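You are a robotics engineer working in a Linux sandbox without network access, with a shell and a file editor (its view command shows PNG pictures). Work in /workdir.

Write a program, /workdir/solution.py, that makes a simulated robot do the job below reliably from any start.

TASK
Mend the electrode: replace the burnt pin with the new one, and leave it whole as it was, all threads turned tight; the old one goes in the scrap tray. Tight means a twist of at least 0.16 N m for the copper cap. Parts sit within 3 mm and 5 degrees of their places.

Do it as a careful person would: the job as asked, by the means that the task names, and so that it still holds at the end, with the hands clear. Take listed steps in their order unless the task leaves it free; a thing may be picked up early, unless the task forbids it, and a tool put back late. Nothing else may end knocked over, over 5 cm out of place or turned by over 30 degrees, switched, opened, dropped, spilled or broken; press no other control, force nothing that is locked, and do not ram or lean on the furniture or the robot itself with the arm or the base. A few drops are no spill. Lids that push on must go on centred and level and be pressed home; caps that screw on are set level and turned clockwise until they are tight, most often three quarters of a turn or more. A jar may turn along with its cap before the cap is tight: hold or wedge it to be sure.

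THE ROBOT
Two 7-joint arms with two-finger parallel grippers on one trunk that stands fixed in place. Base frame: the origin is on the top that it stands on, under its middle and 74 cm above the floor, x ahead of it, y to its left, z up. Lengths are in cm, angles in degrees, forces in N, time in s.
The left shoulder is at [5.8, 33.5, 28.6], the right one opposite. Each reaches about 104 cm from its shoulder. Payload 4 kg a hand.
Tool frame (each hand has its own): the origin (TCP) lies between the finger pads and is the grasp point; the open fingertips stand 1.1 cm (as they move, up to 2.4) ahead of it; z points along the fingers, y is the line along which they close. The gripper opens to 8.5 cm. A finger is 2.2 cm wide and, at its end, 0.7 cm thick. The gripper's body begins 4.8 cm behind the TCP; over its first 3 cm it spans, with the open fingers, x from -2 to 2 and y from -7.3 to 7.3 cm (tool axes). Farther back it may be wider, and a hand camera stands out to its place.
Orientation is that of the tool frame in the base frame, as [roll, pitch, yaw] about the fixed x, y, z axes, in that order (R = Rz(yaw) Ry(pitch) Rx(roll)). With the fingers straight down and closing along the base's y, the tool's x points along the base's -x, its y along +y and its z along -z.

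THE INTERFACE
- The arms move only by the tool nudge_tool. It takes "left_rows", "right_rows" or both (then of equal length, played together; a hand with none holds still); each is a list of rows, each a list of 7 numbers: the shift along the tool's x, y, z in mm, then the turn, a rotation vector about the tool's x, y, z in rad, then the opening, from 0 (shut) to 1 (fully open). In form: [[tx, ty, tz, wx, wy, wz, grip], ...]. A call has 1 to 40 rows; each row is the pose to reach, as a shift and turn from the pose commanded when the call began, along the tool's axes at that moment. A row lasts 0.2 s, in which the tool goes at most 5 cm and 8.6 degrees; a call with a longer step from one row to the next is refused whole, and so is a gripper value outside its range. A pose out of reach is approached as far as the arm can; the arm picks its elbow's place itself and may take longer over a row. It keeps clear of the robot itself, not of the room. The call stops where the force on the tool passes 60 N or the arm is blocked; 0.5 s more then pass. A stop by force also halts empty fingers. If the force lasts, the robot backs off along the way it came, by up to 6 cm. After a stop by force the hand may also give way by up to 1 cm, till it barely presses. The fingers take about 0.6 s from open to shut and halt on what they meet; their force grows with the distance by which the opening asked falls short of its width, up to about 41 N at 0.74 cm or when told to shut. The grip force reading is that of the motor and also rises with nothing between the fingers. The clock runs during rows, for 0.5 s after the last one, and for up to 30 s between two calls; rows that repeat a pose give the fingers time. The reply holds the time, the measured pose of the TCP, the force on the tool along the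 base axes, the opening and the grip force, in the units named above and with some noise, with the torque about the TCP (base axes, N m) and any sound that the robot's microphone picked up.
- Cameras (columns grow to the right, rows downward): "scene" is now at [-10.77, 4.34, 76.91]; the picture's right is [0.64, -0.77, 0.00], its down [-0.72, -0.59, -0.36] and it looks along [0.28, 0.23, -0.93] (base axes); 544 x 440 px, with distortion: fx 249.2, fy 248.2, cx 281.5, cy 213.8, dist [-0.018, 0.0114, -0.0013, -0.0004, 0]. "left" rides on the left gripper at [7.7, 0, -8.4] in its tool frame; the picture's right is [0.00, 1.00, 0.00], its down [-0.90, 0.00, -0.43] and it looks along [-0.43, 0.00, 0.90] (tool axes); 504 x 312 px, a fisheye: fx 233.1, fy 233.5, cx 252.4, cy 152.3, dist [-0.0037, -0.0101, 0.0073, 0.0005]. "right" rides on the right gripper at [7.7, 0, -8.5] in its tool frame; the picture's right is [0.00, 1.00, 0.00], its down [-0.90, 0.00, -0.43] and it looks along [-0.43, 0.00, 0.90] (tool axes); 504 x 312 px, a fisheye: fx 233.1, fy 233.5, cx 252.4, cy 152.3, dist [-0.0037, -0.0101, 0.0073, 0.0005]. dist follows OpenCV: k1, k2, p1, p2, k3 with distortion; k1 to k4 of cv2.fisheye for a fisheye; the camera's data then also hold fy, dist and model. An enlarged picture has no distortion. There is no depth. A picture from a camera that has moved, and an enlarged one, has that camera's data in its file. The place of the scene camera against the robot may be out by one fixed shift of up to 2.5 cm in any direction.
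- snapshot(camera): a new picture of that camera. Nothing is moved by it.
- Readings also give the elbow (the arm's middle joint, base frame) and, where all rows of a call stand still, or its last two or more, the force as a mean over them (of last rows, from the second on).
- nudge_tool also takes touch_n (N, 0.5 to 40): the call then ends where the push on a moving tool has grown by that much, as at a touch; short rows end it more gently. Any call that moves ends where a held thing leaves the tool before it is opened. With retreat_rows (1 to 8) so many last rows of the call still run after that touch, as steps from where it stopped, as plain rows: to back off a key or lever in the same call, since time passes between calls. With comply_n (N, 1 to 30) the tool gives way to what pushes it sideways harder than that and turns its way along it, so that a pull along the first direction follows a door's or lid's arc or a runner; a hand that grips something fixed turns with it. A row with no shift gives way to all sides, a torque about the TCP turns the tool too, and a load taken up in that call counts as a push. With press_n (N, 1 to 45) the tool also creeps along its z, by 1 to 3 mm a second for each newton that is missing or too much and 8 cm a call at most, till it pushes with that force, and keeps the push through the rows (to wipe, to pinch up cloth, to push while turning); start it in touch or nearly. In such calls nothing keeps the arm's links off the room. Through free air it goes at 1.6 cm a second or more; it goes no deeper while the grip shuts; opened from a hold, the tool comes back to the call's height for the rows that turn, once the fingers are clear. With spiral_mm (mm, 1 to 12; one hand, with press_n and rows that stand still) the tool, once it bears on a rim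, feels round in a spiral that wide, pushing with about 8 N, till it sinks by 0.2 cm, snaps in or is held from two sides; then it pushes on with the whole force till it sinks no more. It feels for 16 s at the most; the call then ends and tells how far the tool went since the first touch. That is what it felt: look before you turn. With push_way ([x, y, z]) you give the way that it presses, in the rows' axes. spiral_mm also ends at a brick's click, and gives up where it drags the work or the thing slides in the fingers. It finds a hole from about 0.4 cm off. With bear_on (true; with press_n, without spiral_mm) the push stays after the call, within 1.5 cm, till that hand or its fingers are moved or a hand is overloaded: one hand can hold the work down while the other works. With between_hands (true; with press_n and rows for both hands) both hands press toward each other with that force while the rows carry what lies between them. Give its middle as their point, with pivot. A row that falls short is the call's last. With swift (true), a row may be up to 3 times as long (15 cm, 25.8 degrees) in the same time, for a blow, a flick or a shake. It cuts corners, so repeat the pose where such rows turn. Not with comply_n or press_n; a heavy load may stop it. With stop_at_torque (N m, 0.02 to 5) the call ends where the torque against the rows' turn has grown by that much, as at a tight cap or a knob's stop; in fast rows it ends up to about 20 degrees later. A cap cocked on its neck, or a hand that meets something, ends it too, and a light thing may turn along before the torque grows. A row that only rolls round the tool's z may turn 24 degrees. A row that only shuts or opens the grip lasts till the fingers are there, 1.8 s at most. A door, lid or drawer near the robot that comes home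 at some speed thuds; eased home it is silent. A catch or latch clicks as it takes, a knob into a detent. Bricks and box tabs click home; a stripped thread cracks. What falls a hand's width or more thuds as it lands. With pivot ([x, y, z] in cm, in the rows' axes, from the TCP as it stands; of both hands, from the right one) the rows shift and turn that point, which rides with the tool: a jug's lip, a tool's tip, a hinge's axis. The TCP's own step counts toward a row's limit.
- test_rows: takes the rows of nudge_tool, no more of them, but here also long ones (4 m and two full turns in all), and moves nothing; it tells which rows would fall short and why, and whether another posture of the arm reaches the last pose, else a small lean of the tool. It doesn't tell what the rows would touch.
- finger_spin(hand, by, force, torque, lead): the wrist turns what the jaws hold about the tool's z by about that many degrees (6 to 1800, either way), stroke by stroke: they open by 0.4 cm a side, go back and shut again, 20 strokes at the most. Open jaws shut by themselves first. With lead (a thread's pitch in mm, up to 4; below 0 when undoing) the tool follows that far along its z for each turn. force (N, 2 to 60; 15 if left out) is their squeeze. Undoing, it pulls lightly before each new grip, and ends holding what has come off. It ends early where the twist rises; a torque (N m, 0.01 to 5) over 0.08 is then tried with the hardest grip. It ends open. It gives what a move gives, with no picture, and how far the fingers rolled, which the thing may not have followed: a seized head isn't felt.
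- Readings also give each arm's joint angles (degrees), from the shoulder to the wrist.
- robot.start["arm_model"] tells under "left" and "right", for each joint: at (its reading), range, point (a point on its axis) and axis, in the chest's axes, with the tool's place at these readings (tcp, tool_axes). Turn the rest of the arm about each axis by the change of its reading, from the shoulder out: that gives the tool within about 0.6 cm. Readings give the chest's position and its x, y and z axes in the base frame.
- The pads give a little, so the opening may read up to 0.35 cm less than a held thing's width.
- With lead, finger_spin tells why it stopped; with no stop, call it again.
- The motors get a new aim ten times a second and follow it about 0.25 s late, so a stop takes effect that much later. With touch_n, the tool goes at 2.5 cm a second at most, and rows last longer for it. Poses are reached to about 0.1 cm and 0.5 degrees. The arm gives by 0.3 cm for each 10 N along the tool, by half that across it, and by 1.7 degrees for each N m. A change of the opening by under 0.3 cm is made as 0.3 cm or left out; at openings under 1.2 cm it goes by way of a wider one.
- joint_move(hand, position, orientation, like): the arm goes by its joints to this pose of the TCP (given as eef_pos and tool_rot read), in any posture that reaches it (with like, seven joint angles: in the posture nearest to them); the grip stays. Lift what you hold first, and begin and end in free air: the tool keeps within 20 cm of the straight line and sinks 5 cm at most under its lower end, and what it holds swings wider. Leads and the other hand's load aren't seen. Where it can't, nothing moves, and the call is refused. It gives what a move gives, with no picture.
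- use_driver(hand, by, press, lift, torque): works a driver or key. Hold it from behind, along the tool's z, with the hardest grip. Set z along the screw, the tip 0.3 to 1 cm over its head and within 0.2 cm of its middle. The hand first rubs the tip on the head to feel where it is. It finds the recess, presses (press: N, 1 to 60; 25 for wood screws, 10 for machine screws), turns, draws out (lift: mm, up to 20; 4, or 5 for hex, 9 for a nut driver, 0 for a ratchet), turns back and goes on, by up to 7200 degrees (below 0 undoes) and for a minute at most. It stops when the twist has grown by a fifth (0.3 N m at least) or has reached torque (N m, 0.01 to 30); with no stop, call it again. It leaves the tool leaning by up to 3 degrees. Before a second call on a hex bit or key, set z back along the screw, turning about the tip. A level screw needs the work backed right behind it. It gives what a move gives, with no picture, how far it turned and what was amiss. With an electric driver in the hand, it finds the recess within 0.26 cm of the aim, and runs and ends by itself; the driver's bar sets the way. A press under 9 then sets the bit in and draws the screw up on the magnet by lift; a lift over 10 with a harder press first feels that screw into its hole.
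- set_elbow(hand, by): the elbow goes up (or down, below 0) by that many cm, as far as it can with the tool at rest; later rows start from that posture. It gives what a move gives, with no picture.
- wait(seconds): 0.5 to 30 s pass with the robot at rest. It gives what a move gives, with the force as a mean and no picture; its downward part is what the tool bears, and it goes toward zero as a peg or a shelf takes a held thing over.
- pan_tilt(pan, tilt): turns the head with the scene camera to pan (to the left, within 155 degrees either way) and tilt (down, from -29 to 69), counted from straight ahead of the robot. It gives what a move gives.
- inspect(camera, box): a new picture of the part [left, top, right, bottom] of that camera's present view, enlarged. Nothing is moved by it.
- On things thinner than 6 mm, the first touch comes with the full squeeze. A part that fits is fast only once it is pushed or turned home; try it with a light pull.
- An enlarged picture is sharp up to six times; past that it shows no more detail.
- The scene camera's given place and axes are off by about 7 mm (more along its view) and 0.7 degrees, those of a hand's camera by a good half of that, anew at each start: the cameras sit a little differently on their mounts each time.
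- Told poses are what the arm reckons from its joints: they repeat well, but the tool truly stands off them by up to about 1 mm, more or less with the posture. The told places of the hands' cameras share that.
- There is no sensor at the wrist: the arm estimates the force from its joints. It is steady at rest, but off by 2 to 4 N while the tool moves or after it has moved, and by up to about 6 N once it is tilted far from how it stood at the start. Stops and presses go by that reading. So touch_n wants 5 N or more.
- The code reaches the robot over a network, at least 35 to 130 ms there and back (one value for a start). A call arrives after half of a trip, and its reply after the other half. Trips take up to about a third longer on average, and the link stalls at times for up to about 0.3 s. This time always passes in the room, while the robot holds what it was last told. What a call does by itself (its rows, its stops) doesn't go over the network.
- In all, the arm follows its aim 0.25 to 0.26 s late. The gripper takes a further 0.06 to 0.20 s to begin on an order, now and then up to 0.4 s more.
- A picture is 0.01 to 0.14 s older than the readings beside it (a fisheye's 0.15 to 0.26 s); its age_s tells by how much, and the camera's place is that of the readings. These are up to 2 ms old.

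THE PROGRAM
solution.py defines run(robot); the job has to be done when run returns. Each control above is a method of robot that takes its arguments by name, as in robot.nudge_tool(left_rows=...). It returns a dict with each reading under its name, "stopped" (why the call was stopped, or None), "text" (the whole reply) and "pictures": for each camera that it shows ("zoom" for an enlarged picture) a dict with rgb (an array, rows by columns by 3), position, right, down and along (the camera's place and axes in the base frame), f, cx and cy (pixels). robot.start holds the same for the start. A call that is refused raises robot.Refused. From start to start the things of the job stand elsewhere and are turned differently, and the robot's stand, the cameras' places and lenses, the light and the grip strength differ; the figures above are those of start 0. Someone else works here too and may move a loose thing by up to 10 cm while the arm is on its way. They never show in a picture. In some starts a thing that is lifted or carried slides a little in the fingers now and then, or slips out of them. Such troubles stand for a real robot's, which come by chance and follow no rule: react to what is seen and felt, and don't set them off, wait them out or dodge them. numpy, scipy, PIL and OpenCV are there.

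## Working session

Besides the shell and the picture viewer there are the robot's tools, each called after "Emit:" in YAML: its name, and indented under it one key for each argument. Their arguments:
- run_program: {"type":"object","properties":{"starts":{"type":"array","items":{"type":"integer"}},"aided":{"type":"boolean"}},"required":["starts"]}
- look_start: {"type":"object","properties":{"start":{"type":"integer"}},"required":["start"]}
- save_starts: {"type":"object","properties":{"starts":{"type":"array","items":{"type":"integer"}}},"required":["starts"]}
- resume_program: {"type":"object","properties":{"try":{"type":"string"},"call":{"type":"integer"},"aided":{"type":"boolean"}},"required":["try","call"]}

Start 0 reads:
clock: 0.0
left_eef_pos: [42.29, 62.23, 30.16]
left_tool_rot: [180.0, 0.0, -180.0]
left_force: [0.0, 0.0, 0.0]
left_torque: [0.0, 0.0, 0.0]
left_grip_width: 8.51
left_gripper_force: 0.0
left_joint angles: [-23.0, 22.7, 24.3, 80.4, -9.3, 78.8, -132.6]
left_elbow: [21.0, 39.99, 67.3]
right_eef_pos: [37.6, 2.12, 27.44]
right_tool_rot: [-180.0, 0.0, 180.0]
right_force: [0.0, 0.0, 0.0]
right_torque: [0.0, 0.0, 0.0]
right_grip_width: 8.51
right_gripper_force: 0.0
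right_joint angles: [46.9, 23.9, -1.5, 82.1, 0.7, 74.0, 131.5]
right_elbow: [18.0, -20.91, 67.11]
chest position: [0.0, -0.01, 28.6]
chest axes: [[1.0, 0.0, 0.0], [0.0, 1.0, 0.0], [0.0, 0.0, 1.0]]
head pan, tilt: [39.7, 68.8]
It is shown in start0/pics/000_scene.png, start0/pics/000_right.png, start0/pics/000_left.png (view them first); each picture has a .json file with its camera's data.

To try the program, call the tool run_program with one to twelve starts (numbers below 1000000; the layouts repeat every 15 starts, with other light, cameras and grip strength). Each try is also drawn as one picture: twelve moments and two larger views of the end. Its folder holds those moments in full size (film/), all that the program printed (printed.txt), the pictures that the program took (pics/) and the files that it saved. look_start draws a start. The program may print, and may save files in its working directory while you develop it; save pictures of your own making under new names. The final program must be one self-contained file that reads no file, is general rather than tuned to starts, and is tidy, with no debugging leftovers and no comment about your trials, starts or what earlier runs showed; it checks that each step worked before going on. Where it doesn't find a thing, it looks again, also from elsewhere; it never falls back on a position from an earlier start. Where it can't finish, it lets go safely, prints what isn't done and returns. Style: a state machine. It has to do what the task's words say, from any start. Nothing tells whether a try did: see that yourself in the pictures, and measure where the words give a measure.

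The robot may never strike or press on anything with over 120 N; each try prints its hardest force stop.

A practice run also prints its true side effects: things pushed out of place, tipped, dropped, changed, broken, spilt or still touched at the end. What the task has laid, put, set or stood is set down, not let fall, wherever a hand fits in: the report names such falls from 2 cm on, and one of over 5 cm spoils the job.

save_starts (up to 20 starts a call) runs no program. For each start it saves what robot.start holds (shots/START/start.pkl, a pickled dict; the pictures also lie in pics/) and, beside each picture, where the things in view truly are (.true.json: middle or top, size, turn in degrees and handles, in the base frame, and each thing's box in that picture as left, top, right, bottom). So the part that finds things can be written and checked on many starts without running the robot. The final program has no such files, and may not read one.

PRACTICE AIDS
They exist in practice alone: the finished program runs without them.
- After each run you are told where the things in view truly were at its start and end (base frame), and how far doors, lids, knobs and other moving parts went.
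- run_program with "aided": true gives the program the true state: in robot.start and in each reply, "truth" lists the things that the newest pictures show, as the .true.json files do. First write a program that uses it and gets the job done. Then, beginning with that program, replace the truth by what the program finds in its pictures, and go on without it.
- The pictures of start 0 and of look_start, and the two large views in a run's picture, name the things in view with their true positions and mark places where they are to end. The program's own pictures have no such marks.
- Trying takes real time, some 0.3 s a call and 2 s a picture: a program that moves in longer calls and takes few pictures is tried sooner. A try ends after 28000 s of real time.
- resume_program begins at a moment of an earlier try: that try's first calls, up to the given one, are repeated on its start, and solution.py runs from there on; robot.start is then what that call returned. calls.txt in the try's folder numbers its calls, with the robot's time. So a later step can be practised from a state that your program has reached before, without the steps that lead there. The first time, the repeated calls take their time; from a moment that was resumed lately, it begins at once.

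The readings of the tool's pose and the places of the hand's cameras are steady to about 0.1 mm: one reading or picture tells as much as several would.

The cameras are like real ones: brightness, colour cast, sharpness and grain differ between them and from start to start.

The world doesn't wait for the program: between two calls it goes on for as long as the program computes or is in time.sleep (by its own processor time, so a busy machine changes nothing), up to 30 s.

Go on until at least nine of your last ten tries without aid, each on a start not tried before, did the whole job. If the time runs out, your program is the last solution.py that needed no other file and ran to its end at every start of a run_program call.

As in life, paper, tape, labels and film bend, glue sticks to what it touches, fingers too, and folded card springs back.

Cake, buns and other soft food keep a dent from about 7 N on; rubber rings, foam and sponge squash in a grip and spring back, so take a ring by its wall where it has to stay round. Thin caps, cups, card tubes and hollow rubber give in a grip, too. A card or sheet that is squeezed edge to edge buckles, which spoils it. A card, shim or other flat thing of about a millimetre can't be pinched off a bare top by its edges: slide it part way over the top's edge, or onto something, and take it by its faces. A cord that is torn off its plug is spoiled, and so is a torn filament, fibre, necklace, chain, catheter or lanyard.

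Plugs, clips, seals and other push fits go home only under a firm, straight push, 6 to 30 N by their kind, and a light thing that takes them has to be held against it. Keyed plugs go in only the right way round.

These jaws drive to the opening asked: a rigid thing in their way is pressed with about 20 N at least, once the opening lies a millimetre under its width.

```bash
cd /workdir; ls -laR . | head -50; cat start0/pics/*.json
```

```text
.:
total 16
drwxr-xr-x  4 agent agent 4096 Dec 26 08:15 .
drwxr-xr-x 22 root  root  4096 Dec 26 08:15 ..
drwxr-xr-x  2 agent agent 4096 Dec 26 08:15 pics
drwxr-xr-x  3 agent agent 4096 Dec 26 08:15 start0

./pics:
total 8
drwxr-xr-x 2 agent agent 4096 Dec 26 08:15 .
drwxr-xr-x 4 agent agent 4096 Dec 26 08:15 ..

./start0:
total 12
drwxr-xr-x 3 agent agent 4096 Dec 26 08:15 .
drwxr-xr-x 4 agent agent 4096 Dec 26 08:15 ..
drwxr-xr-x 2 agent agent 4096 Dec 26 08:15 pics

./start0/pics:
total 740
drwxr-xr-x 2 agent agent   4096 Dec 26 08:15 .
drwxr-xr-x 3 agent agent   4096 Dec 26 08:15 ..
-rw-r--r-- 1 agent agent    271 Jan  1  1970 000_left.json
-rw-r--r-- 1 agent agent 208206 Jan  1  1970 000_left.png
-rw-r--r-- 1 agent agent    267 Jan  1  1970 000_right.json
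-rw-r--r-- 1 agent agent 220019 Jan  1  1970 000_right.png
-rw-r--r-- 1 agent agent    272 Jan  1  1970 000_scene.json
-rw-r--r-- 1 agent agent 306185 Jan  1  1970 000_scene.png
{"position": [34.61, 62.24, 38.59], "right": [-0.0003, 1.0, -0.0007], "down": [0.9027, 0.0006, 0.4303], "along": [0.4303, -0.0006, -0.9027], "f": 233.1, "cx": 252.4, "cy": 152.3, "fy": 233.5, "dist": [-0.0037, -0.0101, 0.0073, 0.0005], "model": "fisheye", "age_s": 0.189}{"position": [29.95, 2.1, 35.87], "right": [0.0001, 1.0, -0.0012], "down": [0.9024, 0.0005, 0.4308], "along": [0.4308, -0.0011, -0.9024], "f": 233.1, "cx": 252.4, "cy": 152.3, "fy": 233.5, "dist": [-0.0037, -0.0101, 0.0073, 0.0005], "model": "fisheye", "age_s": 0.23}{"position": [-10.77, 4.34, 76.91], "right": [0.6384, -0.7697, 0.0], "down": [-0.7174, -0.595, -0.3624], "along": [0.2789, 0.2313, -0.932], "f": 249.2, "cx": 281.5, "cy": 213.8, "fy": 248.2, "dist": [-0.018, 0.0114, -0.0013, -0.0004, 0], "model": "radial", "age_s": 0.092}
```

View /workdir/start0/pics/000_scene.png

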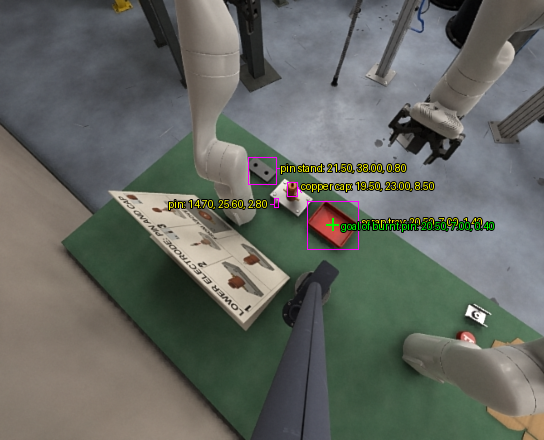

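View /workdir/start0/pics/000_right.png

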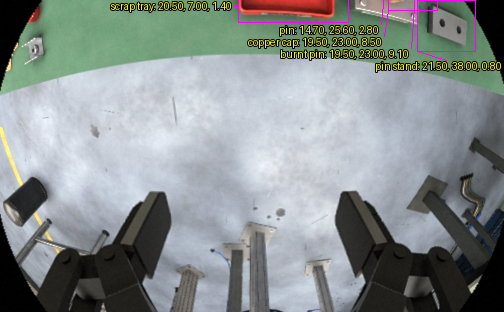

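View /workdir/start0/pics/000_left.png

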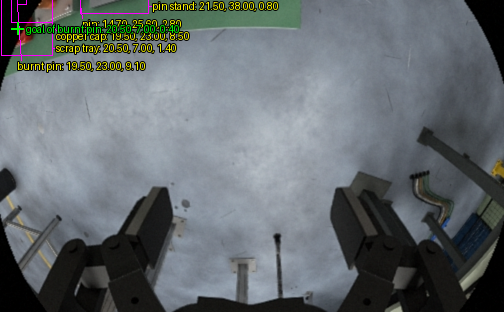

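Emit:
save_starts:
  starts: [0,1,2,3,4,5,6,7,8,9,10,11,12,13,14]

```text
shots/0: start.pkl, pics/000_scene.true.json, pics/000_right.true.json, pics/000_left.true.json
shots/1: start.pkl, pics/000_scene.true.json, pics/000_right.true.json, pics/000_left.true.json
shots/2: start.pkl, pics/000_scene.true.json, pics/000_right.true.json, pics/000_left.true.json
shots/3: start.pkl, pics/000_scene.true.json, pics/000_right.true.json, pics/000_left.true.json
shots/4: start.pkl, pics/000_scene.true.json, pics/000_right.true.json, pics/000_left.true.json
shots/5: start.pkl, pics/000_scene.true.json, pics/000_right.true.json, pics/000_left.true.json
shots/6: start.pkl, pics/000_scene.true.json, pics/000_right.true.json, pics/000_left.true.json
shots/7: start.pkl, pics/000_scene.true.json, pics/000_right.true.json, pics/000_left.true.json
shots/8: start.pkl, pics/000_scene.true.json, pics/000_right.true.json, pics/000_left.true.json
shots/9: start.pkl, pics/000_scene.true.json, pics/000_right.true.json, pics/000_left.true.json
shots/10: start.pkl, pics/000_scene.true.json, pics/000_right.true.json, pics/000_left.true.json
shots/11: start.pkl, pics/000_scene.true.json, pics/000_right.true.json, pics/000_left.true.json
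shots/12: start.pkl, pics/000_scene.true.json, pics/000_right.true.json, pics/000_left.true.json
shots/13: start.pkl, pics/000_scene.true.json, pics/000_right.true.json, pics/000_left.true.json
shots/14: start.pkl, pics/000_scene.true.json, pics/000_right.true.json, pics/000_left.true.json
```

Emit:
look_start:
  start: 1

```text
clock: 0.0
left_eef_pos: [45.0, 30.57, 30.25]
left_tool_rot: [180.0, 0.1, -179.9]
left_force: [0.0, 0.0, 0.0]
left_torque: [0.0, 0.0, 0.0]
left_grip_width: 8.51
left_gripper_force: 0.0
left_joint angles: [127.8, -39.7, 85.1, 95.3, 39.6, 88.9, 135.0]
left_elbow: [23.12, 53.2, 61.4]
right_eef_pos: [36.78, -7.91, 36.32]
right_tool_rot: [179.9, -0.1, 179.9]
right_force: [0.0, 0.0, 0.0]
right_torque: [0.0, 0.0, 0.0]
right_grip_width: 8.51
right_gripper_force: 0.1
right_joint angles: [25.9, 12.4, -16.7, 82.7, 3.4, 85.5, 137.4]
right_elbow: [14.19, -29.7, 69.7]
chest position: [-0.01, 0.0, 28.57]
chest axes: [[1.0, 0.0, 0.0], [0.0, 1.0, 0.0], [0.0, 0.0, 1.0]]
head pan, tilt: [23.9, 68.8]
pictures: runs/002_start1/pics/000_scene.png, runs/002_start1/pics/000_right.png, runs/002_start1/pics/000_left.png
```

```bash
cd /workdir; ls shots/0 shots/0/pics; cat shots/0/pics/000_scene.true.json; echo; for i in $(seq 0 14); do echo == $i; python3 -c "
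import json
d=json.load(open('shots/$i/pics/000_scene.true.json'))
for t in (d if isinstance(d,list) else d.get('things',d)):
    print({k:v for k,v in t.items() if k!='box'})
"; done; nproc; free -g; python3 -c "import cv2, scipy, numpy; print(cv2.__version__, scipy.__version__, numpy.__version__)"; pip list 2>/dev/null
```

```text
shots/0:
pics
start.pkl

shots/0/pics:
000_left.json
000_left.png
000_left.true.json
000_right.json
000_right.png
000_right.true.json
000_scene.json
000_scene.png
000_scene.true.json
{"time_s": 0.0, "things": [{"name": "pin", "centre": [14.7, 25.6, 2.8], "size": [1.4, 1.4, 5.6], "yaw": -63.0, "tilt": 0, "foot_top_z": [0.0, 5.6], "box": [274, 198, 278, 207]}, {"name": "copper cap", "centre": [19.5, 23.0, 8.5], "size": [3.0, 3.5, 3.5], "yaw": 90.0, "tilt": 0, "foot_top_z": [6.7, 10.2], "box": [287, 182, 297, 196]}, {"name": "burnt pin", "centre": [19.5, 23.0, 9.1], "size": [1.4, 1.4, 5.6], "yaw": 90.0, "tilt": 0, "foot_top_z": [6.3, 11.9]}, {"name": "scrap", "top": [20.5, 7.0, 0.4], "size": [12.4, 9.4], "yaw": 90.0}, {"name": "scrap tray", "centre": [20.5, 7.0, 1.4], "size": [13.0, 10.0, 2.8], "yaw": 90.0, "tilt": 0, "foot_top_z": [0.0, 2.8], "box": [307, 201, 358, 249]}, {"name": "pin stand", "centre": [21.5, 38.0, 0.8], "size": [10.0, 5.0, 1.6], "yaw": 90.0, "tilt": 0, "foot_top_z": [0.0, 1.6], "box": [248, 157, 276, 184]}]}
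== 0
{'name': 'pin', 'centre': [14.7, 25.6, 2.8], 'size': [1.4, 1.4, 5.6], 'yaw': -63.0, 'tilt': 0, 'foot_top_z': [0.0, 5.6]}
{'name': 'copper cap', 'centre': [19.5, 23.0, 8.5], 'size': [3.0, 3.5, 3.5], 'yaw': 90.0, 'tilt': 0, 'foot_top_z': [6.7, 10.2]}
{'name': 'burnt pin', 'centre': [19.5, 23.0, 9.1], 'size': [1.4, 1.4, 5.6], 'yaw': 90.0, 'tilt': 0, 'foot_top_z': [6.3, 11.9]}
{'name': 'scrap', 'top': [20.5, 7.0, 0.4], 'size': [12.4, 9.4], 'yaw': 90.0}
{'name': 'scrap tray', 'centre': [20.5, 7.0, 1.4], 'size': [13.0, 10.0, 2.8], 'yaw': 90.0, 'tilt': 0, 'foot_top_z': [0.0, 2.8]}
{'name': 'pin stand', 'centre': [21.5, 38.0, 0.8], 'size': [10.0, 5.0, 1.6], 'yaw': 90.0, 'tilt': 0, 'foot_top_z': [0.0, 1.6]}
== 1
{'name': 'pin', 'centre': [18.5, 1.3, 2.8], 'size': [1.4, 1.4, 5.6], 'yaw': -58.0, 'tilt': 0, 'foot_top_z': [0.0, 5.6]}
{'name': 'copper cap', 'centre': [14.5, 8.0, 8.5], 'size': [3.0, 3.5, 3.5], 'yaw': 90.0, 'tilt': 0, 'foot_top_z': [6.7, 10.2]}
{'name': 'burnt pin', 'centre': [14.5, 8.0, 9.1], 'size': [1.4, 1.4, 5.6], 'yaw': 90.0, 'tilt': 0, 'foot_top_z': [6.3, 11.9]}
{'name': 'scrap', 'top': [15.5, -8.0, 0.4], 'size': [12.4, 9.4], 'yaw': 90.0}
{'name': 'scrap tray', 'centre': [15.5, -8.0, 1.4], 'size': [13.0, 10.0, 2.8], 'yaw': 90.0, 'tilt': 0, 'foot_top_z': [0.0, 2.8]}
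{'name': 'pin stand', 'centre': [16.5, 23.0, 0.8], 'size': [10.0, 5.0, 1.6], 'yaw': 90.0, 'tilt': 0, 'foot_top_z': [0.0, 1.6]}
== 2
{'name': 'pin', 'centre': [19.6, 3.3, 2.8], 'size': [1.4, 1.4, 5.6], 'yaw': -126.0, 'tilt': 0, 'foot_top_z': [0.0, 5.6]}
{'name': 'copper cap', 'centre': [14.5, 8.0, 8.5], 'size': [3.0, 3.5, 3.5], 'yaw': 90.0, 'tilt': 0, 'foot_top_z': [6.7, 10.2]}
{'name': 'burnt pin', 'centre': [14.5, 8.0, 9.1], 'size': [1.4, 1.4, 5.6], 'yaw': 90.0, 'tilt': 0, 'foot_top_z': [6.3, 11.9]}
{'name': 'scrap', 'top': [15.5, -8.0, 0.4], 'size': [12.4, 9.4], 'yaw': 90.0}
{'name': 'scrap tray', 'centre': [15.5, -8.0, 1.4], 'size': [13.0, 10.0, 2.8], 'yaw': 90.0, 'tilt': 0, 'foot_top_z': [0.0, 2.8]}
{'name': 'pin stand', 'centre': [16.5, 23.0, 0.8], 'size': [10.0, 5.0, 1.6], 'yaw': 90.0, 'tilt': 0, 'foot_top_z': [0.0, 1.6]}
== 3
{'name': 'pin', 'centre': [23.6, 20.3, 2.8], 'size': [1.4, 1.4, 5.6], 'yaw': 145.0, 'tilt': 0, 'foot_top_z': [0.0, 5.6]}
{'name': 'copper cap', 'centre': [14.5, 8.0, 8.5], 'size': [3.0, 3.5, 3.5], 'yaw': 90.0, 'tilt': 0, 'foot_top_z': [6.7, 10.2]}
{'name': 'burnt pin', 'centre': [14.5, 8.0, 9.1], 'size': [1.4, 1.4, 5.6], 'yaw': 90.0, 'tilt': 0, 'foot_top_z': [6.3, 11.9]}
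{'name': 'scrap', 'top': [15.5, -8.0, 0.4], 'size': [12.4, 9.4], 'yaw': 90.0}
{'name': 'scrap tray', 'centre': [15.5, -8.0, 1.4], 'size': [13.0, 10.0, 2.8], 'yaw': 90.0, 'tilt': 0, 'foot_top_z': [0.0, 2.8]}
{'name': 'pin stand', 'centre': [16.5, 23.0, 0.8], 'size': [10.0, 5.0, 1.6], 'yaw': 90.0, 'tilt': 0, 'foot_top_z': [0.0, 1.6]}
== 4
{'name': 'pin', 'centre': [22.0, 20.7, 2.8], 'size': [1.4, 1.4, 5.6], 'yaw': -50.0, 'tilt': 0, 'foot_top_z': [0.0, 5.6]}
{'name': 'copper cap', 'centre': [14.5, 18.0, 8.5], 'size': [3.0, 3.5, 3.5], 'yaw': 90.0, 'tilt': 0, 'foot_top_z': [6.7, 10.2]}
{'name': 'burnt pin', 'centre': [14.5, 18.0, 9.1], 'size': [1.4, 1.4, 5.6], 'yaw': 90.0, 'tilt': 0, 'foot_top_z': [6.3, 11.9]}
{'name': 'scrap', 'top': [15.5, 2.0, 0.4], 'size': [12.4, 9.4], 'yaw': 90.0}
{'name': 'scrap tray', 'centre': [15.5, 2.0, 1.4], 'size': [13.0, 10.0, 2.8], 'yaw': 90.0, 'tilt': 0, 'foot_top_z': [0.0, 2.8]}
{'name': 'pin stand', 'centre': [16.5, 33.0, 0.8], 'size': [10.0, 5.0, 1.6], 'yaw': 90.0, 'tilt': 0, 'foot_top_z': [0.0, 1.6]}
== 5
{'name': 'pin', 'centre': [14.4, 17.8, 2.8], 'size': [1.4, 1.4, 5.6], 'yaw': -66.0, 'tilt': 0, 'foot_top_z': [0.0, 5.6]}
{'name': 'copper cap', 'centre': [19.5, 23.0, 8.5], 'size': [3.0, 3.5, 3.5], 'yaw': 90.0, 'tilt': 0, 'foot_top_z': [6.7, 10.2]}
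{'name': 'burnt pin', 'centre': [19.5, 23.0, 9.1], 'size': [1.4, 1.4, 5.6], 'yaw': 90.0, 'tilt': 0, 'foot_top_z': [6.3, 11.9]}
{'name': 'scrap', 'top': [20.5, 7.0, 0.4], 'size': [12.4, 9.4], 'yaw': 90.0}
{'name': 'pin stand', 'centre': [21.5, 38.0, 0.8], 'size': [10.0, 5.0, 1.6], 'yaw': 90.0, 'tilt': 0, 'foot_top_z': [0.0, 1.6]}
{'name': 'scrap tray', 'centre': [20.5, 7.0, 1.4], 'size': [13.0, 10.0, 2.8], 'yaw': 90.0, 'tilt': 0, 'foot_top_z': [0.0, 2.8]}
== 6
{'name': 'pin', 'centre': [8.8, 20.4, 2.8], 'size': [1.4, 1.4, 5.6], 'yaw': 164.0, 'tilt': 0, 'foot_top_z': [0.0, 5.6]}
{'name': 'copper cap', 'centre': [14.5, 18.0, 8.5], 'size': [3.0, 3.5, 3.5], 'yaw': 90.0, 'tilt': 0, 'foot_top_z': [6.7, 10.2]}
{'name': 'burnt pin', 'centre': [14.5, 18.0, 9.1], 'size': [1.4, 1.4, 5.6], 'yaw': 90.0, 'tilt': 0, 'foot_top_z': [6.3, 11.9]}
{'name': 'scrap', 'top': [15.5, 2.0, 0.4], 'size': [12.4, 9.4], 'yaw': 90.0}
{'name': 'scrap tray', 'centre': [15.5, 2.0, 1.4], 'size': [13.0, 10.0, 2.8], 'yaw': 90.0, 'tilt': 0, 'foot_top_z': [0.0, 2.8]}
{'name': 'pin stand', 'centre': [16.5, 33.0, 0.8], 'size': [10.0, 5.0, 1.6], 'yaw': 90.0, 'tilt': 0, 'foot_top_z': [0.0, 1.6]}
== 7
{'name': 'pin', 'centre': [22.3, 24.8, 2.8], 'size': [1.4, 1.4, 5.6], 'yaw': 105.0, 'tilt': 0, 'foot_top_z': [0.0, 5.6]}
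{'name': 'copper cap', 'centre': [14.5, 18.0, 8.5], 'size': [3.0, 3.5, 3.5], 'yaw': 90.0, 'tilt': 0, 'foot_top_z': [6.7, 10.2]}
{'name': 'burnt pin', 'centre': [14.5, 18.0, 9.1], 'size': [1.4, 1.4, 5.6], 'yaw': 90.0, 'tilt': 0, 'foot_top_z': [6.3, 11.9]}
{'name': 'scrap', 'top': [15.5, 2.0, 0.4], 'size': [12.4, 9.4], 'yaw': 90.0}
{'name': 'scrap tray', 'centre': [15.5, 2.0, 1.4], 'size': [13.0, 10.0, 2.8], 'yaw': 90.0, 'tilt': 0, 'foot_top_z': [0.0, 2.8]}
{'name': 'pin stand', 'centre': [16.5, 33.0, 0.8], 'size': [10.0, 5.0, 1.6], 'yaw': 90.0, 'tilt': 0, 'foot_top_z': [0.0, 1.6]}
== 8
{'name': 'pin', 'centre': [9.3, 17.4, 2.8], 'size': [1.4, 1.4, 5.6], 'yaw': 62.0, 'tilt': 0, 'foot_top_z': [0.0, 5.6]}
{'name': 'copper cap', 'centre': [14.5, 18.0, 8.5], 'size': [3.0, 3.5, 3.5], 'yaw': 90.0, 'tilt': 0, 'foot_top_z': [6.7, 10.2]}
{'name': 'burnt pin', 'centre': [14.5, 18.0, 9.1], 'size': [1.4, 1.4, 5.6], 'yaw': 90.0, 'tilt': 0, 'foot_top_z': [6.3, 11.9]}
{'name': 'scrap', 'top': [15.5, 2.0, 0.4], 'size': [12.4, 9.4], 'yaw': 90.0}
{'name': 'scrap tray', 'centre': [15.5, 2.0, 1.4], 'size': [13.0, 10.0, 2.8], 'yaw': 90.0, 'tilt': 0, 'foot_top_z': [0.0, 2.8]}
== 9
{'name': 'pin', 'centre': [23.1, 9.2, 2.8], 'size': [1.4, 1.4, 5.6], 'yaw': -101.0, 'tilt': 0, 'foot_top_z': [0.0, 5.6]}
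{'name': 'copper cap', 'centre': [14.5, 18.0, 8.5], 'size': [3.0, 3.5, 3.5], 'yaw': 90.0, 'tilt': 0, 'foot_top_z': [6.7, 10.2]}
{'name': 'burnt pin', 'centre': [14.5, 18.0, 9.1], 'size': [1.4, 1.4, 5.6], 'yaw': 90.0, 'tilt': 0, 'foot_top_z': [6.3, 11.9]}
{'name': 'scrap', 'top': [15.5, 2.0, 0.4], 'size': [12.4, 9.4], 'yaw': 90.0}
{'name': 'scrap tray', 'centre': [15.5, 2.0, 1.4], 'size': [13.0, 10.0, 2.8], 'yaw': 90.0, 'tilt': 0, 'foot_top_z': [0.0, 2.8]}
{'name': 'pin stand', 'centre': [16.5, 33.0, 0.8], 'size': [10.0, 5.0, 1.6], 'yaw': 90.0, 'tilt': 0, 'foot_top_z': [0.0, 1.6]}
== 10
{'name': 'pin', 'centre': [24.2, 19.8, 2.8], 'size': [1.4, 1.4, 5.6], 'yaw': -9.0, 'tilt': 0, 'foot_top_z': [0.0, 5.6]}
{'name': 'copper cap', 'centre': [19.5, 23.0, 8.5], 'size': [3.0, 3.5, 3.5], 'yaw': 90.0, 'tilt': 0, 'foot_top_z': [6.7, 10.2]}
{'name': 'burnt pin', 'centre': [19.5, 23.0, 9.1], 'size': [1.4, 1.4, 5.6], 'yaw': 90.0, 'tilt': 0, 'foot_top_z': [6.3, 11.9]}
{'name': 'scrap', 'top': [20.5, 7.0, 0.4], 'size': [12.4, 9.4], 'yaw': 90.0}
{'name': 'scrap tray', 'centre': [20.5, 7.0, 1.4], 'size': [13.0, 10.0, 2.8], 'yaw': 90.0, 'tilt': 0, 'foot_top_z': [0.0, 2.8]}
{'name': 'pin stand', 'centre': [21.5, 38.0, 0.8], 'size': [10.0, 5.0, 1.6], 'yaw': 90.0, 'tilt': 0, 'foot_top_z': [0.0, 1.6]}
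== 11
{'name': 'pin', 'centre': [19.5, 14.0, 2.8], 'size': [1.4, 1.4, 5.6], 'yaw': 67.0, 'tilt': 0, 'foot_top_z': [0.0, 5.6]}
{'name': 'copper cap', 'centre': [14.5, 8.0, 8.5], 'size': [3.0, 3.5, 3.5], 'yaw': 90.0, 'tilt': 0, 'foot_top_z': [6.7, 10.2]}
{'name': 'burnt pin', 'centre': [14.5, 8.0, 9.1], 'size': [1.4, 1.4, 5.6], 'yaw': 90.0, 'tilt': 0, 'foot_top_z': [6.3, 11.9]}
{'name': 'scrap', 'top': [15.5, -8.0, 0.4], 'size': [12.4, 9.4], 'yaw': 90.0}
== 12
{'name': 'pin', 'centre': [23.1, 13.6, 2.8], 'size': [1.4, 1.4, 5.6], 'yaw': 136.0, 'tilt': 0, 'foot_top_z': [0.0, 5.6]}
{'name': 'copper cap', 'centre': [14.5, 18.0, 8.5], 'size': [3.0, 3.5, 3.5], 'yaw': 90.0, 'tilt': 0, 'foot_top_z': [6.7, 10.2]}
{'name': 'burnt pin', 'centre': [14.5, 18.0, 9.1], 'size': [1.4, 1.4, 5.6], 'yaw': 90.0, 'tilt': 0, 'foot_top_z': [6.3, 11.9]}
{'name': 'scrap', 'top': [15.5, 2.0, 0.4], 'size': [12.4, 9.4], 'yaw': 90.0}
{'name': 'scrap tray', 'centre': [15.5, 2.0, 1.4], 'size': [13.0, 10.0, 2.8], 'yaw': 90.0, 'tilt': 0, 'foot_top_z': [0.0, 2.8]}
== 13
{'name': 'pin', 'centre': [2.7, 10.7, 2.8], 'size': [1.4, 1.4, 5.6], 'yaw': -106.0, 'tilt': 0, 'foot_top_z': [0.0, 5.6]}
{'name': 'copper cap', 'centre': [14.5, -2.0, 8.5], 'size': [3.0, 3.5, 3.5], 'yaw': 90.0, 'tilt': 0, 'foot_top_z': [6.7, 10.2]}
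{'name': 'burnt pin', 'centre': [14.5, -2.0, 9.1], 'size': [1.4, 1.4, 5.6], 'yaw': 90.0, 'tilt': 0, 'foot_top_z': [6.3, 11.9]}
{'name': 'scrap', 'top': [15.5, -18.0, 0.4], 'size': [12.4, 9.4], 'yaw': 90.0}
{'name': 'scrap tray', 'centre': [15.5, -18.0, 1.4], 'size': [13.0, 10.0, 2.8], 'yaw': 90.0, 'tilt': 0, 'foot_top_z': [0.0, 2.8]}
{'name': 'pin stand', 'centre': [16.5, 13.0, 0.8], 'size': [10.0, 5.0, 1.6], 'yaw': 90.0, 'tilt': 0, 'foot_top_z': [0.0, 1.6]}
== 14
{'name': 'pin', 'centre': [23.7, 1.1, 2.8], 'size': [1.4, 1.4, 5.6], 'yaw': 21.0, 'tilt': 0, 'foot_top_z': [0.0, 5.6]}
{'name': 'copper cap', 'centre': [14.5, 3.0, 8.5], 'size': [3.0, 3.5, 3.5], 'yaw': 90.0, 'tilt': 0, 'foot_top_z': [6.7, 10.2]}
{'name': 'burnt pin', 'centre': [14.5, 3.0, 9.1], 'size': [1.4, 1.4, 5.6], 'yaw': 90.0, 'tilt': 0, 'foot_top_z': [6.3, 11.9]}
{'name': 'scrap', 'top': [15.5, -13.0, 0.4], 'size': [12.4, 9.4], 'yaw': 90.0}
{'name': 'scrap tray', 'centre': [15.5, -13.0, 1.4], 'size': [13.0, 10.0, 2.8], 'yaw': 90.0, 'tilt': 0, 'foot_top_z': [0.0, 2.8]}
{'name': 'pin stand', 'centre': [16.5, 18.0, 0.8], 'size': [10.0, 5.0, 1.6], 'yaw': 90.0, 'tilt': 0, 'foot_top_z': [0.0, 1.6]}
2
               total        used        free      shared  buff/cache   available
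Mem:               3           0           3           0           0           3
Swap:              0           0           0
4.12.0 1.16.1 2.3.5
```

View /workdir/runs/002_start1/pics/000_scene.png

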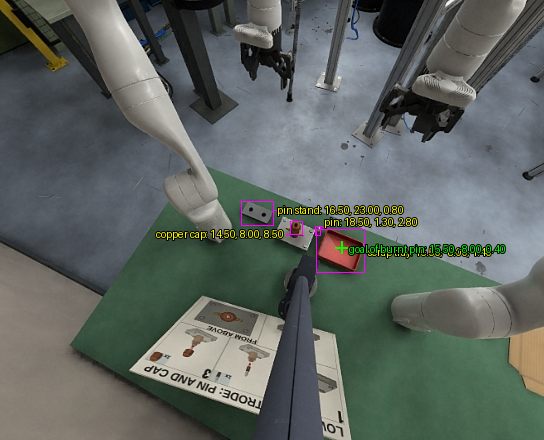

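```bash
cd /workdir; cat > solution.py <<'EOF'
def run(robot):
    print(robot.start.keys())
    for k,v in robot.start.items():
        if k not in ('pictures',): print(k, v)
    for box in ([100,180,300,340],[100,180,200,260],[160,200,260,280],[200,240,300,330],[240,150,330,225],[265,172,315,222]):
        r = robot.inspect(camera='scene', box=box)
        print(r['text'])
        print({k:(v.shape if k=='rgb' else v) for k,v in r['pictures']['zoom'].items()})
EOF
python3 - <<'EOF'
import pickle
d=pickle.load(open('shots/0/start.pkl','rb'))
for k,v in d.items():
    if k!='pictures': print(k,v)
EOF
```

```text
stopped None
text clock: 0.0
left_eef_pos: [42.29, 62.23, 30.16]
left_tool_rot: [180.0, 0.0, -180.0]
left_force: [0.0, 0.0, 0.0]
left_torque: [0.0, 0.0, 0.0]
left_grip_width: 8.51
left_gripper_force: 0.0
left_joint angles: [-23.0, 22.7, 24.3, 80.4, -9.3, 78.8, -132.6]
left_elbow: [21.0, 39.99, 67.3]
right_eef_pos: [37.6, 2.12, 27.44]
right_tool_rot: [-180.0, 0.0, 180.0]
right_force: [0.0, 0.0, 0.0]
right_torque: [0.0, 0.0, 0.0]
right_grip_width: 8.51
right_gripper_force: 0.0
right_joint angles: [46.9, 23.9, -1.5, 82.1, 0.7, 74.0, 131.5]
right_elbow: [18.0, -20.91, 67.11]
chest position: [0.0, -0.01, 28.6]
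chest axes: [[1.0, 0.0, 0.0], [0.0, 1.0, 0.0], [0.0, 0.0, 1.0]]
head pan, tilt: [39.7, 68.8]
clock 0.0
left_eef_pos [42.29, 62.23, 30.16]
left_tool_rot [180.0, 0.0, -180.0]
left_force [0.0, 0.0, 0.0]
left_torque [0.0, 0.0, 0.0]
left_grip_width 8.51
left_gripper_force 0.0
left_joint angles [-23.0, 22.7, 24.3, 80.4, -9.3, 78.8, -132.6]
left_elbow [21.0, 39.99, 67.3]
right_eef_pos [37.6, 2.12, 27.44]
right_tool_rot [-180.0, 0.0, 180.0]
right_force [0.0, 0.0, 0.0]
right_torque [0.0, 0.0, 0.0]
right_grip_width 8.51
right_gripper_force 0.0
right_joint angles [46.9, 23.9, -1.5, 82.1, 0.7, 74.0, 131.5]
right_elbow [18.0, -20.91, 67.11]
chest position [0.0, -0.01, 28.6]
chest axes [[1.0, 0.0, 0.0], [0.0, 1.0, 0.0], [0.0, 0.0, 1.0]]
head pan, tilt [39.7, 68.8]
arm_model {'left': {'at': [-22.96, 22.72, 24.33, 80.42, -9.32, 78.84, -132.56], 'range': [[-175.0, 175.0], [-126.0, 126.0], [-175.0, 175.0], [2.0, 145.0], [-175.0, 175.0], [-117.0, 117.0], [-175.0, 175.0]], 'point': [[6.0, 33.0, -12.83], [5.79, 33.49, 0.0], [13.02, 37.25, 19.41], [20.95, 39.98, 38.71], [35.24, 54.6, 34.58], [42.28, 62.24, 32.53], [42.29, 62.23, 15.78]], 'axis': [[0.0, 0.0, -1.0], [-0.3902, 0.9207, 0.0], [0.3556, 0.1507, 0.9224], [-0.7054, 0.6908, 0.1591], [0.6638, 0.7224, -0.1935], [-0.7363, 0.6766, 0.0002], [-0.0001, 0.0002, -1.0]], 'slides': [False, False, False, False, False, False, False], 'tcp': [42.29, 62.23, 1.58], 'tool_axes': [[-1.0, 0.0003, 0.0001], [0.0003, 1.0, 0.0002], [-0.0001, 0.0002, -1.0]]}, 'right': {'at': [46.87, 23.92, -1.51, 82.12, 0.66, 73.96, 131.52], 'range': [[-175.0, 175.0], [-126.0, 126.0], [-175.0, 175.0], [2.0, 145.0], [-175.0, 175.0], [-117.0, 117.0], [-175.0, 175.0]], 'point': [[6.0, -33.0, -12.83], [6.39, -33.37, 0.0], [12.69, -27.58, 19.23], [18.05, -20.93, 38.47], [30.86, -5.51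, 32.72], [37.6, 2.11, 29.79], [37.6, 2.12, 13.05]], 'axis': [[0.0, 0.0, 1.0], [-0.7298, 0.6836, 0.0], [-0.2772, -0.296, -0.9141], [-0.7461, 0.6658, 0.0107], [-0.6377, -0.719, 0.2763], [-0.7482, 0.6635, -0.0004], [-0.0003, 0.0002, 1.0]], 'slides': [False, False, False, False, False, False, False], 'tcp': [37.6, 2.12, -1.16], 'tool_axes': [[-1.0, 0.0008, -0.0003], [0.0008, 1.0, -0.0002], [0.0003, -0.0002, -1.0]]}}
```

Emit:
run_program:
  starts: [0]
  aided: true

```text
start 0: the program ran to its end; ended at 0 s after 6 calls; force stops 0; side effects: none; picture: runs/003_start0/film.png
truly, at the start (base frame, cm): pin middle [14.7, 25.6, 2.8], turned -63.0 degrees; copper cap middle [19.5, 23.0, 8.5], turned 90.0 degrees; burnt pin middle [19.5, 23.0, 9.1], turned 90.0 degrees; scrap top [20.5, 7.0, 0.4], turned 90.0 degrees; scrap tray middle [20.5, 7.0, 1.4], turned 90.0 degrees; pin stand middle [21.5, 38.0, 0.8], turned 90.0 degrees
truly, at the end (base frame, cm): pin middle [14.7, 25.6, 2.8], turned -63.0 degrees; copper cap middle [19.5, 23.0, 8.5], turned 90.0 degrees; burnt pin middle [19.5, 23.0, 9.1], turned 90.0 degrees; scrap top [20.5, 7.0, 0.4], turned 90.0 degrees; scrap tray middle [20.5, 7.0, 1.4], turned 90.0 degrees; pin stand middle [21.5, 38.0, 0.8], turned 90.0 degrees
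12, 0.66, 73.96, 131.52], 'range': [[-175.0, 175.0], [-126.0, 126.0], [-175.0, 175.0], [2.0, 145.0], [-175.0, 175.0], [-117.0, 117.0], [-175.0, 175.0]], 'point': [[6.0, -33.0, -12.83], [6.39, -33.37, 0.0], [12.69, -27.58, 19.23], [18.05, -20.93, 38.47], [30.86, -5.51, 32.72], [37.6, 2.11, 29.79], [37.6, 2.12, 13.05]], 'axis': [[0.0, 0.0, 1.0], [-0.7298, 0.6836, 0.0], [-0.2772, -0.296, -0.9141], [-0.7461, 0.6658, 0.0107], [-0.6377, -0.719, 0.2763], [-0.7482, 0.6635, -0.0004], [-0.0003, 0.0002, 1.0]], 'slides': [False, False, False, False, False, False, False], 'tcp': [37.6, 2.12, -1.16], 'tool_axes': [[-1.0, 0.0008, -0.0003], [0.0008, 1.0, -0.0002], [0.0003, -0.0002, -1.0]]}}
2.70 times; it has an f, cx and cy of its own
{'position': array([-10.77,   4.34,  76.91]), 'right': array([ 0.6384, -0.7697,  0.    ]), 'down': array([-0.7174, -0.595 , -0.3624]), 'along': array([ 0.2789,  0.2313, -0.932 ]), 'f': 673.0, 'cx': 493.7, 'cy': 93.7, 'age_s': 0.085, 'rgb': (442, 544, 3)}
5.39 times; it has an f, cx and cy of its own
{'position': array([-10.77,   4.34,  76.91]), 'right': array([ 0.6384, -0.7697,  0.    ]), 'down': array([-0.7174, -0.595 , -0.3624]), 'along': array([ 0.2789,  0.2313, -0.932 ]), 'f': 1342.8, 'cx': 983.7, 'cy': 185.9, 'age_s': 0.068, 'rgb': (442, 544, 3)}
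5.41 times; it has an f, cx and cy of its own
{'position': array([-10.77,   4.34,  76.91]), 'right': array([ 0.6384, -0.7697,  0.    ]), 'down': array([-0.7174, -0.595 , -0.3624]), 'along': array([ 0.2789,  0.2313, -0.932 ]), 'f': 1348.3, 'cx': 660.3, 'cy': 77.3, 'age_s': 0.085, 'rgb': (442, 544, 3)}
4.85 times; it has an f, cx and cy of its own
{'position': array([-10.77,   4.34,  76.91]), 'right': array([ 0.6384, -0.7697,  0.    ]), 'down': array([-0.7174, -0.595 , -0.3624]), 'along': array([ 0.2789,  0.2313, -0.932 ]), 'f': 1207.7, 'cx': 425.4, 'cy': -127.8, 'age_s': 0.068, 'rgb': (442, 544, 3)}
5.86 times; it has an f, cx and cy of its own
{'position': array([-10.77,   4.34,  76.91]), 'right': array([ 0.6384, -0.7697,  0.    ]), 'down': array([-0.7174, -0.595 , -0.3624]), 'along': array([ 0.2789,  0.2313, -0.932 ]), 'f': 1460.2, 'cx': 251.1, 'cy': 375.6, 'age_s': 0.085, 'rgb': (442, 544, 3)}
8.80 times; it has an f, cx and cy of its own
{'position': array([-10.77,   4.34,  76.91]), 'right': array([ 0.6384, -0.7697,  0.    ]), 'down': array([-0.7174, -0.595 , -0.3624]), 'along': array([ 0.2789,  0.2313, -0.932 ]), 'f': 2192.7, 'cx': 197.1, 'cy': 368.9, 'age_s': 0.068, 'rgb': (442, 544, 3)}
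```

```bash
cd /workdir; ls -R runs/003_start0; cat runs/003_start0/calls.txt; python3 - <<'EOF'
from PIL import Image
import glob
fs=sorted(glob.glob('runs/003_start0/pics/*zoom*.png'))
print(fs)
W=Image.new('RGB',(544*3,442*2))
for i,f in enumerate(fs): W.paste(Image.open(f),((i%3)*544,(i//3)*442))
W.save('/tmp/m.png')
EOF
```

```text
runs/003_start0:
calls.txt
film
film.png
pics
printed.txt
solution.py

runs/003_start0/film:
00_0s.png
01_0s.png
02_0s.png
03_0s.png
04_0s.png
05_0s.png
06_0s.png
07_0s.png
08_0s.png
09_0s.png
10_0s.png
11_0s.png

runs/003_start0/pics:
000_left.json
000_left.png
000_right.json
000_right.png
000_scene.json
000_scene.png
001_zoom.json
001_zoom.png
002_zoom.json
002_zoom.png
003_zoom.json
003_zoom.png
004_zoom.json
004_zoom.png
005_zoom.json
005_zoom.png
006_zoom.json
006_zoom.png
1 0.1 s inspect
2 0.1 s inspect
3 0.2 s inspect
4 0.2 s inspect
5 0.3 s inspect
6 0.3 s inspect
['runs/003_start0/pics/001_zoom.png', 'runs/003_start0/pics/002_zoom.png', 'runs/003_start0/pics/003_zoom.png', 'runs/003_start0/pics/004_zoom.png', 'runs/003_start0/pics/005_zoom.png', 'runs/003_start0/pics/006_zoom.png']
```

View /tmp/m.png

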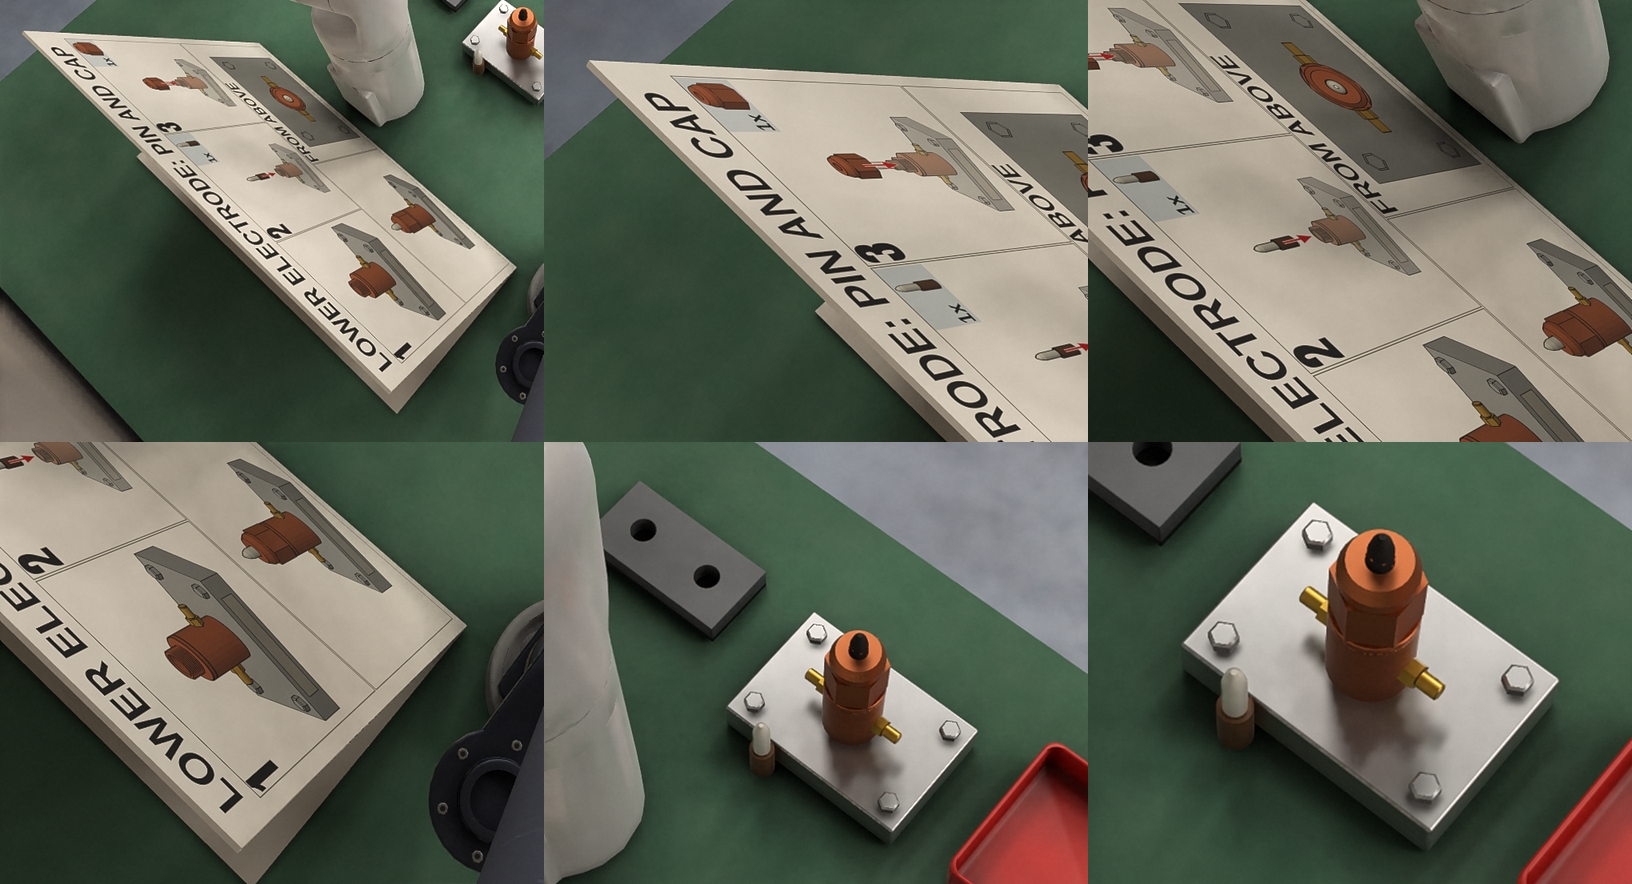

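```bash
cd /workdir; python3 - <<'EOF'
from PIL import Image
import glob
for part,rng in enumerate([range(0,6),range(6,12),range(12,15)]):
    W=Image.new('RGB',(544*3,440*2))
    for i,s in enumerate(rng): W.paste(Image.open(f'shots/{s}/pics/000_scene.png'),((i%3)*544,(i//3)*440))
    W.save(f'/tmp/m{part}.png')
import pickle
for s in range(15):
    d=pickle.load(open(f'shots/{s}/start.pkl','rb'))
    print(s,d['left_eef_pos'],d['right_eef_pos'],d['head pan, tilt'],d['pictures']['scene']['position'],d['chest position'],d['left_joint angles'],d['right_joint angles'], d['pictures']['scene']['f'], d['pictures']['left']['f'])
EOF
```

```text
0 [42.29, 62.23, 30.16] [37.6, 2.12, 27.44] [39.7, 68.8] [-10.77   4.34  76.91] [0.0, -0.01, 28.6] [-23.0, 22.7, 24.3, 80.4, -9.3, 78.8, -132.6] [46.9, 23.9, -1.5, 82.1, 0.7, 74.0, 131.5] 249.2 233.1
1 [45.0, 30.57, 30.25] [36.78, -7.91, 36.32] [23.9, 68.8] [-9.79  2.75 76.91] [-0.01, 0.0, 28.57] [127.8, -39.7, 85.1, 95.3, 39.6, 88.9, 135.0] [25.9, 12.4, -16.7, 82.7, 3.4, 85.5, 137.4] 236.3 233.1
2 [34.11, 30.83, 39.95] [45.01, -9.26, 30.39] [-11.3, 61.3] [-8.04 -1.59 77.88] [0.0, -0.01, 28.57] [104.9, -29.7, 60.5, 95.1, 25.9, 99.7, 136.7] [12.5, 23.4, -28.5, 80.5, 11.2, 78.8, 138.9] 214.0 233.1
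3 [47.85, 43.91, 31.53] [37.66, 1.27, 29.74] [5.1, 66.5] [-8.82  0.64 77.18] [-0.0, 0.01, 28.56] [26.4, 24.5, 62.6, 85.9, -21.8, 82.8, -143.2] [46.9, 22.2, -0.2, 80.4, 0.0, 77.2, 132.9] 292.7 233.1
4 [42.7, 45.93, 39.23] [37.22, 5.23, 27.42] [6.0, 69.9] [-9.45  0.69 76.77] [-0.0, -0.01, 28.58] [21.4, 12.8, 53.6, 80.8, -10.3, 91.4, -148.7] [51.2, 26.7, 0.9, 77.7, -0.4, 75.6, 129.8] 211.2 233.1
5 [39.37, 48.77, 30.71] [37.59, 2.48, 36.87] [12.1, 67.1] [-9.08  1.49 77.1 ] [-0.01, -0.01, 28.58] [6.7, 9.8, 38.5, 97.5, -6.3, 74.8, -146.9] [48.2, 22.4, 0.0, 67.0, 0.1, 90.6, 131.7] 216.3 233.1
6 [35.47, 46.46, 35.04] [37.42, 3.82, 32.91] [-5.3, 68.8] [-9.24 -0.62 76.9 ] [-0.01, 0.01, 28.57] [-12.2, 1.5, 13.1, 97.1, -0.4, 81.5, -154.7] [50.5, 23.9, 1.7, 71.8, -0.7, 84.2, 131.2] 272.1 233.1
7 [38.51, 49.52, 33.08] [37.36, 4.31, 30.7] [8.0, 65.5] [-8.69  1.03 77.31] [0.0, 0.01, 28.57] [-5.6, 7.6, 25.2, 94.5, -3.4, 78.6, -148.8] [50.3, 24.8, 0.9, 74.5, -0.4, 80.5, 130.5] 250.0 233.1
8 [36.16, 51.19, 37.72] [37.57, 1.46, 27.42] [24.4, 68.6] [-9.79  2.82 76.92] [0.01, -0.01, 28.57] [-4.5, 5.1, 30.1, 88.9, -2.5, 86.8, -145.4] [46.7, 23.2, -1.0, 83.2, 0.4, 73.6, 132.3] 220.8 233.1
9 [41.6, 52.5, 36.51] [37.34, 4.5, 27.43] [16.7, 67.4] [-9.26  2.03 77.07] [0.01, 0.0, 28.58] [3.7, 14.5, 43.8, 82.4, -10.1, 87.1, -140.4] [49.9, 26.0, 0.0, 78.8, 0.0, 75.2, 130.1] 235.3 233.1
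10 [46.56, 56.08, 29.7] [37.65, 0.65, 33.25] [9.4, 65.4] [-8.71  1.22 77.32] [-0.0, 0.02, 28.59] [-8.8, 23.8, 32.2, 81.1, -12.6, 78.7, -138.8] [47.5, 20.7, 1.5, 76.1, -0.6, 83.1, 133.8] 254.0 233.1
11 [42.88, 46.48, 30.4] [45.91, 2.65, 37.08] [-6.9, 62.9] [-8.21 -0.95 77.66] [-0.01, 0.01, 28.57] [31.0, 21.0, 71.5, 94.9, -20.4, 78.7, -136.8] [41.7, 31.9, 0.2, 51.2, -0.1, 96.7, 138.5] 248.9 233.1
12 [36.65, 49.29, 40.24] [36.92, 7.23, 35.75] [29.8, 68.8] [-10.11   3.38  76.91] [-0.01, 0.0, 28.58] [-8.5, 4.1, 21.8, 84.9, -1.5, 91.2, -149.8] [52.9, 27.3, 1.1, 61.4, -0.5, 91.3, 128.1] 284.5 233.1
13 [44.78, 10.55, 29.89] [37.84, -26.2, 33.14] [-8.9, 68.8] [-9.29 -1.05 76.91] [0.0, 0.01, 28.59] [5.9, 23.9, -36.3, 82.6, 14.1, 78.1, 137.1] [122.4, -32.7, 74.1, 101.2, 31.4, 88.9, 128.2] 268.3 233.1
14 [43.27, 15.49, 36.01] [41.3, -20.14, 34.58] [-15.2, 68.8] [-9.45 -1.78 76.91] [0.01, -0.0, 28.58] [8.4, 15.1, -22.6, 80.3, 5.8, 85.9, 149.2] [-31.0, 21.6, -72.2, 88.2, 20.5, 85.0, 138.4] 217.0 233.1
```

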